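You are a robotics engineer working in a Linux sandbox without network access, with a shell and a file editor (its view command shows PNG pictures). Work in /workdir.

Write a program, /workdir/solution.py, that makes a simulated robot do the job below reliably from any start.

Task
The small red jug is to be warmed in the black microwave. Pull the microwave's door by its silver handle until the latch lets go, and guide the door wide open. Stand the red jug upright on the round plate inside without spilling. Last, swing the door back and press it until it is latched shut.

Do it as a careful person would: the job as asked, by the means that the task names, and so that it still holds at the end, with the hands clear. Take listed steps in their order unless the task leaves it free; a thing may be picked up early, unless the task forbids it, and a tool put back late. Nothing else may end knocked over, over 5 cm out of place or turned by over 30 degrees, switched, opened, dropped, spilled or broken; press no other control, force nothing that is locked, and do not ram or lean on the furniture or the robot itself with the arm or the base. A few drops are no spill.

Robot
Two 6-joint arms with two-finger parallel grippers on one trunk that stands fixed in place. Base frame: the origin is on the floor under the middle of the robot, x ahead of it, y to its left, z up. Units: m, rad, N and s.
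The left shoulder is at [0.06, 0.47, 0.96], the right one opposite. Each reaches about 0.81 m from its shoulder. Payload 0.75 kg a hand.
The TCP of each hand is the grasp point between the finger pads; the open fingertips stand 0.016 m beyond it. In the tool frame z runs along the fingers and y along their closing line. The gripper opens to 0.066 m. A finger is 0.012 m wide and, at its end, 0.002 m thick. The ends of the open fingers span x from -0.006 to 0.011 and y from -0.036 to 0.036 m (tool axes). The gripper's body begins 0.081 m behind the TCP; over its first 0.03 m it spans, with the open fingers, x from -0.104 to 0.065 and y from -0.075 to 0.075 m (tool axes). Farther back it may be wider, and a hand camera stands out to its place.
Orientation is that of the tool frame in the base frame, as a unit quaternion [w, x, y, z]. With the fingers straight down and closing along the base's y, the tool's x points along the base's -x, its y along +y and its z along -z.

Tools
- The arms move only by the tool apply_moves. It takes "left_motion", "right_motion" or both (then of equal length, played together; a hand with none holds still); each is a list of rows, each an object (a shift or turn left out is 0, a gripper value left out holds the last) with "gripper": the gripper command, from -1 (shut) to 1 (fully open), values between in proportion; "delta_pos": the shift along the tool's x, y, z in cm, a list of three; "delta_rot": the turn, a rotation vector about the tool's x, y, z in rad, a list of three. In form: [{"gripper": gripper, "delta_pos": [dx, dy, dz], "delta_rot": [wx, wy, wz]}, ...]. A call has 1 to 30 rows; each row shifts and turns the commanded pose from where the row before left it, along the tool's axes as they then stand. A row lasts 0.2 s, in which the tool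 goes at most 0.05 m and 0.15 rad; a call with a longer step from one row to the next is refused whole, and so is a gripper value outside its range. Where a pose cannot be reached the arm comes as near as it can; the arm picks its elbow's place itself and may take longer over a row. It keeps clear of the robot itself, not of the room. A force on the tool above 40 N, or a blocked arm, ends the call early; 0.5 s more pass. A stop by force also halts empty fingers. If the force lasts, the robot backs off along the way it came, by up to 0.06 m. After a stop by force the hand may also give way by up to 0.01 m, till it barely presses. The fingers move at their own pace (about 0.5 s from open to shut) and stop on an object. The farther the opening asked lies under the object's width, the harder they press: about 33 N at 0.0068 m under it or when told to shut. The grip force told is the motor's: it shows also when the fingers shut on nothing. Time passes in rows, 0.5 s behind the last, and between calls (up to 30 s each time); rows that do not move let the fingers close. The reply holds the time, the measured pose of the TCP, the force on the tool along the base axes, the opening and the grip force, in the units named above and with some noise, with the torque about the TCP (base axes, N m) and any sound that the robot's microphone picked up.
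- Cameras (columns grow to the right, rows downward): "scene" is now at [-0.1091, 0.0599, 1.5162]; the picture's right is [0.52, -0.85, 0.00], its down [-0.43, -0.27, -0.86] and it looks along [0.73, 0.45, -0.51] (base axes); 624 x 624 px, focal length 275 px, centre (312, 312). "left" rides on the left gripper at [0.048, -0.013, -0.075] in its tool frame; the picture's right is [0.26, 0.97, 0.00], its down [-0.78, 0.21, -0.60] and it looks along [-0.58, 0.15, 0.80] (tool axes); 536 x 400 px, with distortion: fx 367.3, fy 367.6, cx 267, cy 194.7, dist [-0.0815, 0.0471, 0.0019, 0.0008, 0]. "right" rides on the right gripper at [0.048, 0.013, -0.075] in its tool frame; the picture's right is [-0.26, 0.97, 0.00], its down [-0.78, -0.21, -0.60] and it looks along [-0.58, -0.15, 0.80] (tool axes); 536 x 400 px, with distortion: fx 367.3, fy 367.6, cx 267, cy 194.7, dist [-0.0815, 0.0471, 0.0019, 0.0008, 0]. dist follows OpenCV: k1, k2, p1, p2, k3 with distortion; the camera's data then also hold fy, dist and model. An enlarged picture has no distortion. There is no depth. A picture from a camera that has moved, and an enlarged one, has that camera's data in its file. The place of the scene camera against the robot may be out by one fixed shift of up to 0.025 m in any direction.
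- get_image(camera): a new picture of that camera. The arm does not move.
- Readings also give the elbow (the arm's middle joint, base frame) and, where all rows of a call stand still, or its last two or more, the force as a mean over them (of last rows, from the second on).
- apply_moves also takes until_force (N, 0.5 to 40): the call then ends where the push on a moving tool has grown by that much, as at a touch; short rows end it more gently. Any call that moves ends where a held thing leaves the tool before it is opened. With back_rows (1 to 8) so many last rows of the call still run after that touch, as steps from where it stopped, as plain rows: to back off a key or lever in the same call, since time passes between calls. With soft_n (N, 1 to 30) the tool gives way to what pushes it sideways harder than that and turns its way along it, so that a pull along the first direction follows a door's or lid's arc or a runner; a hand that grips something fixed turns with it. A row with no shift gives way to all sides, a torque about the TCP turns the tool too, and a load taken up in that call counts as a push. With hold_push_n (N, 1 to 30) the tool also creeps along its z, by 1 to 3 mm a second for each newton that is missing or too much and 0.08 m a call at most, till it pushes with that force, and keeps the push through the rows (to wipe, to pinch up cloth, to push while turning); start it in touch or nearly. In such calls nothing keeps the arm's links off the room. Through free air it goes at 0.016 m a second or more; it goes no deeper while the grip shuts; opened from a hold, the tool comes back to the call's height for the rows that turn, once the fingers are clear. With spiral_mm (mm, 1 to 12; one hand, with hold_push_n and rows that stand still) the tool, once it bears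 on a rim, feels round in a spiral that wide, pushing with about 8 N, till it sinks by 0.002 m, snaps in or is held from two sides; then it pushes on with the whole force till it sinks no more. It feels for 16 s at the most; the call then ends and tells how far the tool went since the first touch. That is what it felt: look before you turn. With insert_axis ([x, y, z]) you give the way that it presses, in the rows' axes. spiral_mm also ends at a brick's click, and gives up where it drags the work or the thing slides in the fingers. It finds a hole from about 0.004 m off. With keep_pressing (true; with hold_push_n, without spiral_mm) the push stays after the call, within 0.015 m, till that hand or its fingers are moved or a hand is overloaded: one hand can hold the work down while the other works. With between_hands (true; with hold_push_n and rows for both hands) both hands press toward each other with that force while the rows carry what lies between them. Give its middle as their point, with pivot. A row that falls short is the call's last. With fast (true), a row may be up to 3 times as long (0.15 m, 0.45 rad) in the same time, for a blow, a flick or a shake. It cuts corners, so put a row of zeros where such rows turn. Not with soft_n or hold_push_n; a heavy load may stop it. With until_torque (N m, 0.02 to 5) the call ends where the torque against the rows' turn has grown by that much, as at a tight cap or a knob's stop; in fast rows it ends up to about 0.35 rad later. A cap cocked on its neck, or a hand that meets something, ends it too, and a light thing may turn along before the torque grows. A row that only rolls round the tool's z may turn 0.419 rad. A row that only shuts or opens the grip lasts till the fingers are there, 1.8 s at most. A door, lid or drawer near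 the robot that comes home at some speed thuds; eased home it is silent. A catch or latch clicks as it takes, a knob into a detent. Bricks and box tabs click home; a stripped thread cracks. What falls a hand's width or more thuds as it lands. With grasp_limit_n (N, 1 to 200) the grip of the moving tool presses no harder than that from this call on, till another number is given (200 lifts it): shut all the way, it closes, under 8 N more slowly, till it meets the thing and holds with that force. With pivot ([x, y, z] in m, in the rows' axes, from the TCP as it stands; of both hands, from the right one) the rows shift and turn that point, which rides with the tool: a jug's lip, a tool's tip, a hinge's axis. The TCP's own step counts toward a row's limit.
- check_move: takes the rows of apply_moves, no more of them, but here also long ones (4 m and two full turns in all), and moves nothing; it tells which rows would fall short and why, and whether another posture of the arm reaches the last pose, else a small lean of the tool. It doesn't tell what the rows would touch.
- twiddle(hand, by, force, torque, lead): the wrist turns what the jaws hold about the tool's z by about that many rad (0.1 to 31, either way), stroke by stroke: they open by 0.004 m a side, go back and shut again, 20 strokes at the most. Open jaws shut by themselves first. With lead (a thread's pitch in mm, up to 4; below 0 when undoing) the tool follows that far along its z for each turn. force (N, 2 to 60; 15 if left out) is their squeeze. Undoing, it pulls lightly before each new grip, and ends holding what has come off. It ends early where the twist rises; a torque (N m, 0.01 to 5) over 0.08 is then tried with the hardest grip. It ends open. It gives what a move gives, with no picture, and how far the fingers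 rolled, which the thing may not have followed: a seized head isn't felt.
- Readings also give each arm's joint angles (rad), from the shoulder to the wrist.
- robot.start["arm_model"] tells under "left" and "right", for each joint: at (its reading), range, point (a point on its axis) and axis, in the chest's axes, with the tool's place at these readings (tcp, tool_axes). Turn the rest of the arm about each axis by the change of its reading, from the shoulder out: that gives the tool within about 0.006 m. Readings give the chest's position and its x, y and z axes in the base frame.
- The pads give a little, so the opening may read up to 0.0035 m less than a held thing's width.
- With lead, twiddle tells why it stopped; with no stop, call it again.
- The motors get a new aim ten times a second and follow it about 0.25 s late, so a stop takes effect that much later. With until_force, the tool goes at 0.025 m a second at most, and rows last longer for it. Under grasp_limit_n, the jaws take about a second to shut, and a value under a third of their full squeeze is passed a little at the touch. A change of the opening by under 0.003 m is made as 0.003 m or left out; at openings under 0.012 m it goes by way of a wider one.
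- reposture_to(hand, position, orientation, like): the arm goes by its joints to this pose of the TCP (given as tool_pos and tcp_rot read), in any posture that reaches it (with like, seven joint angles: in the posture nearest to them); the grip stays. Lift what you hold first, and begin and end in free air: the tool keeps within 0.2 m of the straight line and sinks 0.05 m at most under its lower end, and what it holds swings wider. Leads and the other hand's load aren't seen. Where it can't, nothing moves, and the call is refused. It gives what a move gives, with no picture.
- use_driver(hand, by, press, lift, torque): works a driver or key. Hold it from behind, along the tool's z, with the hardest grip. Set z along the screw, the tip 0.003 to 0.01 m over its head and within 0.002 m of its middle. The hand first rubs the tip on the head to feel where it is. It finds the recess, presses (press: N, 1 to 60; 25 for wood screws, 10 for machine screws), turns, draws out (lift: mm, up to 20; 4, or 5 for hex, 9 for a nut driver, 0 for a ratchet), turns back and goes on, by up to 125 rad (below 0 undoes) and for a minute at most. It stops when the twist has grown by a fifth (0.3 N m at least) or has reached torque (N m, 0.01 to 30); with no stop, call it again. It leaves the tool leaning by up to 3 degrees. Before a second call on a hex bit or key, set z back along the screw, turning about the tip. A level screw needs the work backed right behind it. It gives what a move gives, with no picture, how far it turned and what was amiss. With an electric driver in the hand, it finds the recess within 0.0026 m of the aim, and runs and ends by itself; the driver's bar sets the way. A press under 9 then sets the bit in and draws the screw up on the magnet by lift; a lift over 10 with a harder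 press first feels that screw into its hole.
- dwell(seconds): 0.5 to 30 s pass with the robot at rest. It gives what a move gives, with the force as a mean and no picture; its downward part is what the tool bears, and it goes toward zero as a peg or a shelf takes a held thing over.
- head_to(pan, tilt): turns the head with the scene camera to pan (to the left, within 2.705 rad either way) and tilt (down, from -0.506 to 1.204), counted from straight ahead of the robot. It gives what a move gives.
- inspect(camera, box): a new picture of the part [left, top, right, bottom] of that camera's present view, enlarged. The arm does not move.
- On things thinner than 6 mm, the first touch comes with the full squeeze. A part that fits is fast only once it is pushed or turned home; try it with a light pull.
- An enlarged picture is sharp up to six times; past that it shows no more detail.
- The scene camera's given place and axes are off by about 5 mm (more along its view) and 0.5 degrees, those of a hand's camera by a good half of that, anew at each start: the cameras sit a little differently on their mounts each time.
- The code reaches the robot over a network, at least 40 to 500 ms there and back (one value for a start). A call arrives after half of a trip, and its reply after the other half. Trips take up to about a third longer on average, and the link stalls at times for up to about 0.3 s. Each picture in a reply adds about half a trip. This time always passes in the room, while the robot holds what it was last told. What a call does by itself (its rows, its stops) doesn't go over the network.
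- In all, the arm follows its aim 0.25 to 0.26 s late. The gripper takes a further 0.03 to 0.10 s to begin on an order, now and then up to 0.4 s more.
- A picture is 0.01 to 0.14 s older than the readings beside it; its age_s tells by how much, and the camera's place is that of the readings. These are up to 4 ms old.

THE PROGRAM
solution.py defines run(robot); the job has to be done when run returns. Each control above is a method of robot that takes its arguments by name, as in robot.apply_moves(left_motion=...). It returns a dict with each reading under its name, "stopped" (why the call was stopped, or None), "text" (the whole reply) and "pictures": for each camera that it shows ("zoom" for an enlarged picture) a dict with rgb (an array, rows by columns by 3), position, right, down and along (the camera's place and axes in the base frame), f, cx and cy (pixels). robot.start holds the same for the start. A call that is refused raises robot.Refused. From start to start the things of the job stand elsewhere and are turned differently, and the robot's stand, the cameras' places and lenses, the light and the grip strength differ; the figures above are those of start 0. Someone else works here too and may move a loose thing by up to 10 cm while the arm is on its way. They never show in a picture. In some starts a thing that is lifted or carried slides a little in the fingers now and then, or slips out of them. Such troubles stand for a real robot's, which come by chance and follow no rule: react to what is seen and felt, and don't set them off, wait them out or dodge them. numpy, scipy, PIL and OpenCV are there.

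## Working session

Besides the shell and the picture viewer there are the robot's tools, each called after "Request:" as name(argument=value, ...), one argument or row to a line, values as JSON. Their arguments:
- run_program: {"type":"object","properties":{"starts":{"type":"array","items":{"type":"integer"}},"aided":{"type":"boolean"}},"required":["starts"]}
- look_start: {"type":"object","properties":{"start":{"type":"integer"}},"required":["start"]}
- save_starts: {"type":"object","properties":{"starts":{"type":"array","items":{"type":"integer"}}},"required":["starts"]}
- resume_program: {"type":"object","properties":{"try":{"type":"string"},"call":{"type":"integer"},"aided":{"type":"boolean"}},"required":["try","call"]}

Start 0 reads:
clock: 0.0
left_tool_pos: [0.3209, 0.4168, 1.1422]
left_tcp_rot: [-0.003, 0.0, 1.0, 0.001]
left_ft_force: [0.9, -0.5, 0.3]
left_moment: [0.01, 0.0, -0.02]
left_width: 0.066
left_grip_force: 0.1
left_joint angles: [0.201, -0.271, 0.0, 1.581, 0.0, 1.838, 0.199]
left_elbow: [0.0379, 0.4738, 1.2649]
right_tool_pos: [0.3008, -0.47, 1.1583]
right_tcp_rot: [-0.004, 0.002, 1.0, 0.001]
right_ft_force: [1.5, 0.0, 0.4]
right_moment: [0.01, -0.05, -0.02]
right_width: 0.066
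right_grip_force: 0.0
right_joint angles: [0.0, -0.335, 0.0, 1.583, 0.002, 1.901, 0.002]
right_elbow: [0.0179, -0.47, 1.2631]
chest position: [-0.0001, -0.0001, 0.96]
chest axes: [[1.0, 0.0, 0.0], [0.0, 1.0, 0.0], [0.0, 0.0, 1.0]]
head pan, tilt: [0.55, 0.534]
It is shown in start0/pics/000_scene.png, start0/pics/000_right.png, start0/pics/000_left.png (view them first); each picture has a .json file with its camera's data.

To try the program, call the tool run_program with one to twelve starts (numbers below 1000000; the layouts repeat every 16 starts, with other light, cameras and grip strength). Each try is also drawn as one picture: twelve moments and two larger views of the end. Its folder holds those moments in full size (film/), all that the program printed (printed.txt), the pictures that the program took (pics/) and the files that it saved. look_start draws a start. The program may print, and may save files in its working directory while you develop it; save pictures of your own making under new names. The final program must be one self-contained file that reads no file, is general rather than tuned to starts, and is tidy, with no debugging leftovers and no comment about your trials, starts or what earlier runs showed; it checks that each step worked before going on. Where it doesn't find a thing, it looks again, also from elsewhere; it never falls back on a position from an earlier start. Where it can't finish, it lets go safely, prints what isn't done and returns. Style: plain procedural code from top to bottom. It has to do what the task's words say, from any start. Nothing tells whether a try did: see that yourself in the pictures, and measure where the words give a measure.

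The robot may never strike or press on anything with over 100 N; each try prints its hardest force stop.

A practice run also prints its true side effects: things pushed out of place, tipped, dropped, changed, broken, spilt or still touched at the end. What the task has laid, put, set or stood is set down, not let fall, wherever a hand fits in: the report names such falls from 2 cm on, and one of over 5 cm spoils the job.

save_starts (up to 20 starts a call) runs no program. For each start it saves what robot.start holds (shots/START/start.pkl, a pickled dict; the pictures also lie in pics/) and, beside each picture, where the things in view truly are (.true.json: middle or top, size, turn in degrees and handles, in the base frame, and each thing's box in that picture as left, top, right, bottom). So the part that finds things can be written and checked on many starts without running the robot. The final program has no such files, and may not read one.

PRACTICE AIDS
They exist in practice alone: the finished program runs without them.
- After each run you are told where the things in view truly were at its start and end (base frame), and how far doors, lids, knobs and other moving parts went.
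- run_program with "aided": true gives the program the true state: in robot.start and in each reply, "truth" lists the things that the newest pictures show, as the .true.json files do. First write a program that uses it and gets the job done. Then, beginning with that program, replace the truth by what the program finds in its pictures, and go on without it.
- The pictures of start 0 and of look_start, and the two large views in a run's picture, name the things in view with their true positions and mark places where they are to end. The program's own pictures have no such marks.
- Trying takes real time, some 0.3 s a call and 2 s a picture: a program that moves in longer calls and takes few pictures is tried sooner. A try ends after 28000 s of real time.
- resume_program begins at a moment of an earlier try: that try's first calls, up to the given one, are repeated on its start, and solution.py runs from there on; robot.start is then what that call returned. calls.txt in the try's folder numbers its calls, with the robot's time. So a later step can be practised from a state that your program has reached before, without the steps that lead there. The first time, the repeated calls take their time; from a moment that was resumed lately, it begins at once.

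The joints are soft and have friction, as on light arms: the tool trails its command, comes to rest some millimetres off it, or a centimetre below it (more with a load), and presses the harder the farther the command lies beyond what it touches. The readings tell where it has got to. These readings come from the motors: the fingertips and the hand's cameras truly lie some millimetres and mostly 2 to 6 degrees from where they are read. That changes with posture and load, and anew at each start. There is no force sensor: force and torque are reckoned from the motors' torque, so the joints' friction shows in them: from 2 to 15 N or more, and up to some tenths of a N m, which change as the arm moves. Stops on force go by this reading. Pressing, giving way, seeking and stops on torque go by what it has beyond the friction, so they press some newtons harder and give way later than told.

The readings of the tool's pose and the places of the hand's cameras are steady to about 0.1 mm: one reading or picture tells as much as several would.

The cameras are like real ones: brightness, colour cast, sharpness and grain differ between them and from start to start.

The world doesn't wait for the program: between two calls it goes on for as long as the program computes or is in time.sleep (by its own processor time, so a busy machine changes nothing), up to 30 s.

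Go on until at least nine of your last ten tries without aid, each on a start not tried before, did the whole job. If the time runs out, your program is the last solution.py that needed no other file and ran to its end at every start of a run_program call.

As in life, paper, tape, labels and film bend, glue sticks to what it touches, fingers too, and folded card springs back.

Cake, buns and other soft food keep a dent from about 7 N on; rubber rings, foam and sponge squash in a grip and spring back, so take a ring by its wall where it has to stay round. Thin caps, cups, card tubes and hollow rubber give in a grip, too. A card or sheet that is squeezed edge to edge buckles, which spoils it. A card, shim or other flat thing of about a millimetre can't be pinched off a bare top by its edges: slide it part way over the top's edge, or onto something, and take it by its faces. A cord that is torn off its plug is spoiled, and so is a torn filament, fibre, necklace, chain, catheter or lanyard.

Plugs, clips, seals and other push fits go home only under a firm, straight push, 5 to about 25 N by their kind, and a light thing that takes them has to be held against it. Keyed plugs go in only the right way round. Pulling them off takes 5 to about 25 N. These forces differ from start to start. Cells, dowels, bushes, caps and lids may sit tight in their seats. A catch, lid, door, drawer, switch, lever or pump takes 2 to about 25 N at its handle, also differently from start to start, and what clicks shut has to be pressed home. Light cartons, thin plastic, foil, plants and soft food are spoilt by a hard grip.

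```bash
cd /workdir && ls -laR . | head -50 && cat start0/pics/*.json && nproc && free -g && python3 -c "import numpy, scipy, cv2, PIL; print(numpy.__version__, scipy.__version__, cv2.__version__, PIL.__version__)"
```

```text
.:
total 16
drwxr-xr-x  4 agent agent 4096 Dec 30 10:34 .
drwxr-xr-x 22 root  root  4096 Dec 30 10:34 ..
drwxr-xr-x  2 agent agent 4096 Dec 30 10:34 pics
drwxr-xr-x  3 agent agent 4096 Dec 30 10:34 start0

./pics:
total 8
drwxr-xr-x 2 agent agent 4096 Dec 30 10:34 .
drwxr-xr-x 4 agent agent 4096 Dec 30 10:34 ..

./start0:
total 12
drwxr-xr-x 3 agent agent 4096 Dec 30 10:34 .
drwxr-xr-x 4 agent agent 4096 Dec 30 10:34 ..
drwxr-xr-x 2 agent agent 4096 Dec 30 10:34 pics

./start0/pics:
total 1148
drwxr-xr-x 2 agent agent   4096 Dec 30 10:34 .
drwxr-xr-x 3 agent agent   4096 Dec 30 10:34 ..
-rw-r--r-- 1 agent agent    275 Jan  1  1970 000_left.json
-rw-r--r-- 1 agent agent 303545 Jan  1  1970 000_left.png
-rw-r--r-- 1 agent agent    276 Jan  1  1970 000_right.json
-rw-r--r-- 1 agent agent 268380 Jan  1  1970 000_right.png
-rw-r--r-- 1 agent agent    198 Jan  1  1970 000_scene.json
-rw-r--r-- 1 agent agent 576761 Jan  1  1970 000_scene.png
{"position": [0.2727, 0.4036, 1.2175], "right": [-0.2549, 0.967, 0.0023], "down": [0.7802, 0.2042, 0.5913], "along": [0.5712, 0.1526, -0.8065], "f": 367.3, "cx": 267.0, "cy": 194.7, "fy": 367.6, "dist": [-0.0815, 0.0471, 0.0019, 0.0008, 0], "model": "radial", "age_s": 0.048}{"position": [0.2531, -0.4576, 1.2327], "right": [0.26, 0.9656, -0.0009], "down": [0.7792, -0.2093, 0.5908], "along": [0.5702, -0.1543, -0.8069], "f": 367.3, "cx": 267.0, "cy": 194.7, "fy": 367.6, "dist": [-0.0815, 0.0471, 0.0019, 0.0008, 0], "model": "radial", "age_s": 0.03}{"position": [-0.1091, 0.0599, 1.5162], "right": [0.5223, -0.8528, 0.0],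 "down": [-0.4344, -0.266, -0.8605], "along": [0.7338, 0.4495, -0.5094], "f": 274.9, "cx": 312.0, "cy": 312.0, "age_s": 0.034}2
               total        used        free      shared  buff/cache   available
Mem:               3           0           3           0           0           3
Swap:              0           0           0
2.3.5 1.16.1 4.12.0 12.3.0
```

View /workdir/start0/pics/000_scene.png

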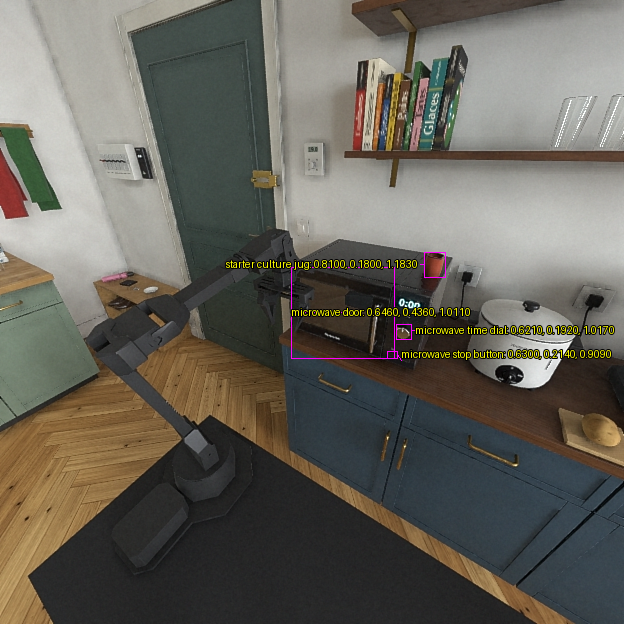

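View /workdir/start0/pics/000_left.png

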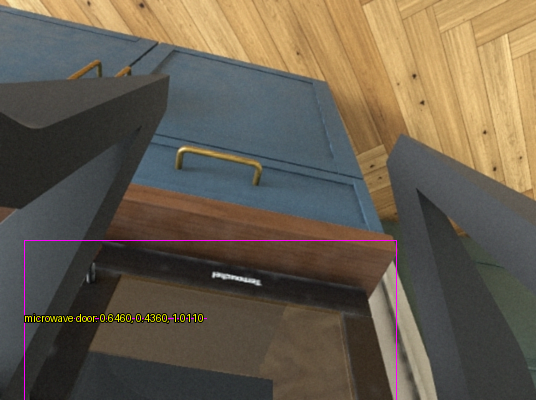

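View /workdir/start0/pics/000_right.png

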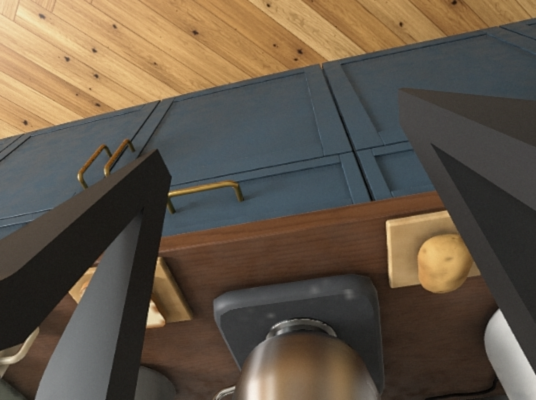

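Request:
save_starts(
  starts=[0,1,2,3,4,5,6,7,8,9,10,11,12,13,14,15],
)

```text
shots/0: start.pkl, pics/000_scene.true.json, pics/000_right.true.json, pics/000_left.true.json
shots/1: start.pkl, pics/000_scene.true.json, pics/000_right.true.json, pics/000_left.true.json
shots/2: start.pkl, pics/000_scene.true.json, pics/000_right.true.json, pics/000_left.true.json
shots/3: start.pkl, pics/000_scene.true.json, pics/000_right.true.json, pics/000_left.true.json
shots/4: start.pkl, pics/000_scene.true.json, pics/000_right.true.json, pics/000_left.true.json
shots/5: start.pkl, pics/000_scene.true.json, pics/000_right.true.json, pics/000_left.true.json
shots/6: start.pkl, pics/000_scene.true.json, pics/000_right.true.json, pics/000_left.true.json
shots/7: start.pkl, pics/000_scene.true.json, pics/000_right.true.json, pics/000_left.true.json
shots/8: start.pkl, pics/000_scene.true.json, pics/000_right.true.json, pics/000_left.true.json
shots/9: start.pkl, pics/000_scene.true.json, pics/000_right.true.json, pics/000_left.true.json
shots/10: start.pkl, pics/000_scene.true.json, pics/000_right.true.json, pics/000_left.true.json
shots/11: start.pkl, pics/000_scene.true.json, pics/000_right.true.json, pics/000_left.true.json
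shots/12: start.pkl, pics/000_scene.true.json, pics/000_right.true.json, pics/000_left.true.json
shots/13: start.pkl, pics/000_scene.true.json, pics/000_right.true.json, pics/000_left.true.json
shots/14: start.pkl, pics/000_scene.true.json, pics/000_right.true.json, pics/000_left.true.json
shots/15: start.pkl, pics/000_scene.true.json, pics/000_right.true.json, pics/000_left.true.json
```

```bash
cd /workdir && ls shots/0 shots/0/pics && cat shots/0/pics/000_scene.true.json && python3 -c "
import pickle,pprint
s=pickle.load(open('shots/0/start.pkl','rb'))
for k,v in s.items():
    if k=='pictures':
        for c,p in v.items(): print(c,{a:(b if a!='rgb' else b.shape) for a,b in p.items()})
    else: print(k,':');pprint.pprint(v,width=200)
"
```

```text
shots/0:
pics
start.pkl

shots/0/pics:
000_left.json
000_left.png
000_left.true.json
000_right.json
000_right.png
000_right.true.json
000_scene.json
000_scene.png
000_scene.true.json
{"time_s": 0.0, "things": [{"name": "microwave door", "centre": [0.646, 0.436, 1.011], "handles": [[0.594, 0.276, 1.011]], "moves": "turns", "axis": [0.0, 0.0, -1.0], "pivot": [0.632, 0.623, 1.005], "now": 0.0, "shut_open": [0.0, 100.0], "box": [291, 267, 394, 358]}, {"name": "starter culture jug", "centre": [0.81, 0.18, 1.183], "size": [0.098, 0.051, 0.065], "yaw": 38.0, "tilt": 0, "foot_top_z": [1.15, 1.215], "handles": [[0.844, 0.206, 1.187]], "box": [424, 252, 445, 277]}, {"name": "microwave time dial", "centre": [0.621, 0.192, 1.017], "handles": [[0.618, 0.192, 1.017]], "moves": "turns", "axis": [1.0, 0.0, 0.0], "pivot": [0.632, 0.192, 1.017], "now": -0.0, "shut_open": [0.0, 330.0], "box": [396, 324, 411, 339]}, {"name": "microwave stop button", "centre": [0.63, 0.214, 0.909], "handles": [[0.628, 0.214, 0.909]], "moves": "slides", "axis":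 [1.0, 0.0, 0.0], "now": -0.0, "shut_open": [0.0, 0.002], "box": [387, 351, 397, 358]}]}stopped :
None
text :
('clock: 0.0\n'
 'left_tool_pos: [0.3209, 0.4168, 1.1422]\n'
 'left_tcp_rot: [-0.003, 0.0, 1.0, 0.001]\n'
 'left_ft_force: [0.9, -0.5, 0.3]\n'
 'left_moment: [0.01, 0.0, -0.02]\n'
 'left_width: 0.066\n'
 'left_grip_force: 0.1\n'
 'left_joint angles: [0.201, -0.271, 0.0, 1.581, 0.0, 1.838, 0.199]\n'
 'left_elbow: [0.0379, 0.4738, 1.2649]\n'
 'right_tool_pos: [0.3008, -0.47, 1.1583]\n'
 'right_tcp_rot: [-0.004, 0.002, 1.0, 0.001]\n'
 'right_ft_force: [1.5, 0.0, 0.4]\n'
 'right_moment: [0.01, -0.05, -0.02]\n'
 'right_width: 0.066\n'
 'right_grip_force: 0.0\n'
 'right_joint angles: [0.0, -0.335, 0.0, 1.583, 0.002, 1.901, 0.002]\n'
 'right_elbow: [0.0179, -0.47, 1.2631]\n'
 'chest position: [-0.0001, -0.0001, 0.96]\n'
 'chest axes: [[1.0, 0.0, 0.0], [0.0, 1.0, 0.0], [0.0, 0.0, 1.0]]\n'
 'head pan, tilt: [0.55, 0.534]')
clock :
0.0
left_tool_pos :
[0.3209, 0.4168, 1.1422]
left_tcp_rot :
[-0.003, 0.0, 1.0, 0.001]
left_ft_force :
[0.9, -0.5, 0.3]
left_moment :
[0.01, 0.0, -0.02]
left_width :
0.066
left_grip_force :
0.1
left_joint angles :
[0.201, -0.271, 0.0, 1.581, 0.0, 1.838, 0.199]
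left_elbow :
[0.0379, 0.4738, 1.2649]
right_tool_pos :
[0.3008, -0.47, 1.1583]
right_tcp_rot :
[-0.004, 0.002, 1.0, 0.001]
right_ft_force :
[1.5, 0.0, 0.4]
right_moment :
[0.01, -0.05, -0.02]
right_width :
0.066
right_grip_force :
0.0
right_joint angles :
[0.0, -0.335, 0.0, 1.583, 0.002, 1.901, 0.002]
right_elbow :
[0.0179, -0.47, 1.2631]
chest position :
[-0.0001, -0.0001, 0.96]
chest axes :
[[1.0, 0.0, 0.0], [0.0, 1.0, 0.0], [0.0, 0.0, 1.0]]
head pan, tilt :
[0.55, 0.534]
scene {'position': array([-0.1091,  0.0599,  1.5162]), 'right': array([ 0.5223, -0.8528,  0.    ]), 'down': array([-0.4344, -0.266 , -0.8605]), 'along': array([ 0.7338,  0.4495, -0.5094]), 'f': 274.9, 'cx': 312.0, 'cy': 312.0, 'age_s': 0.034, 'rgb': (624, 624, 3)}
right {'position': array([ 0.2531, -0.4576,  1.2327]), 'right': array([ 2.600e-01,  9.656e-01, -9.000e-04]), 'down': array([ 0.7792, -0.2093,  0.5908]), 'along': array([ 0.5702, -0.1543, -0.8069]), 'f': 367.3, 'cx': 267.0, 'cy': 194.7, 'fy': 367.6, 'dist': array([-0.0815,  0.0471,  0.0019,  0.0008,  0.    ]), 'model': 'radial', 'age_s': 0.03, 'rgb': (400, 536, 3)}
left {'position': array([0.2727, 0.4036, 1.2175]), 'right': array([-0.2549,  0.967 ,  0.0023]), 'down': array([0.7802, 0.2042, 0.5913]), 'along': array([ 0.5712,  0.1526, -0.8065]), 'f': 367.3, 'cx': 267.0, 'cy': 194.7, 'fy': 367.6, 'dist': array([-0.0815,  0.0471,  0.0019,  0.0008,  0.    ]), 'model': 'radial', 'age_s': 0.048, 'rgb': (400, 536, 3)}
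arm_model :
{'left': {'at': [0.20036, -0.27, 0.0, 1.58127, 0.00035, 1.83696, 0.19932],
          'axis': [[0.0, 0.0, -1.0], [0.199, 0.98, 0.0], [0.0, 0.0, 0.0], [0.199, 0.98, 0.0], [-0.9472, 0.1924, -0.2565], [0.1991, 0.98, -0.0004], [0.0067, -0.001, 1.0]],
          'point': [[0.06, 0.47, -0.048], [0.06, 0.47, 0.0], [0.06, 0.47, 0.0], [0.0378, 0.4745, 0.305], [0.2273, 0.436, 0.3563], [0.322, 0.4168, 0.382], [0.3213, 0.4169, 0.2772]],
          'range': [[-3.05433, 3.05433], [-1.81514, 1.22173], [0.0, 0.0], [0.03491, 3.10669], [-3.05433, 3.05433], [-1.8326, 2.19911], [-3.05433, 3.05433]],
          'slides': [False, False, False, False, False, False, False],
          'tcp': [0.3207, 0.417, 0.1822],
          'tool_axes': [[-1.0, 0.0004, 0.0059], [0.0004, 1.0, 0.0009], [-0.0059, 0.001, -1.0]]},
 'right': {'at': [-0.00087, -0.3351, 0.0, 1.58319, 0.00157, 1.90066, 0.00227],
           'axis': [[0.0, 0.0, 1.0], [0.0008, 1.0, 0.0], [0.0, 0.0, 0.0], [0.0008, 1.0, 0.0], [0.9484, -0.0007, 0.3171], [0.0003, 1.0, 0.0014], [-0.0072, 0.0014, -1.0]],
           'point': [[0.06, -0.47, -0.0481], [0.06, -0.47, 0.0], [0.06, -0.47, 0.0], [0.0176, -0.47, 0.3029], [0.2072, -0.4701, 0.3663], [0.3021, -0.4702, 0.398], [0.3013, -0.47, 0.2933]],
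           'range': [[-3.05433, 3.05433], [-1.81514, 1.22173], [0.0, 0.0], [0.03491, 3.10669], [-3.05433, 3.05433], [-1.8326, 2.19911], [-3.05433, 3.05433]],
           'slides': [False, False, False, False, False, False, False],
           'tcp': [0.3007, -0.4699, 0.1983],
           'tool_axes': [[-1.0, 0.0034, 0.0064], [0.0035, 1.0, 0.0014], [-0.0064, 0.0014, -1.0]]}}
```

```bash
cd /workdir && python3 -c "
from PIL import Image
for g in range(4):
    im=Image.new('RGB',(1248,1248))
    for i in range(4):
        im.paste(Image.open(f'shots/{g*4+i}/pics/000_scene.png'),((i%2)*624,(i//2)*624))
    im.save(f'pics/m{g}.png')
"
```

```text
(no output)
```

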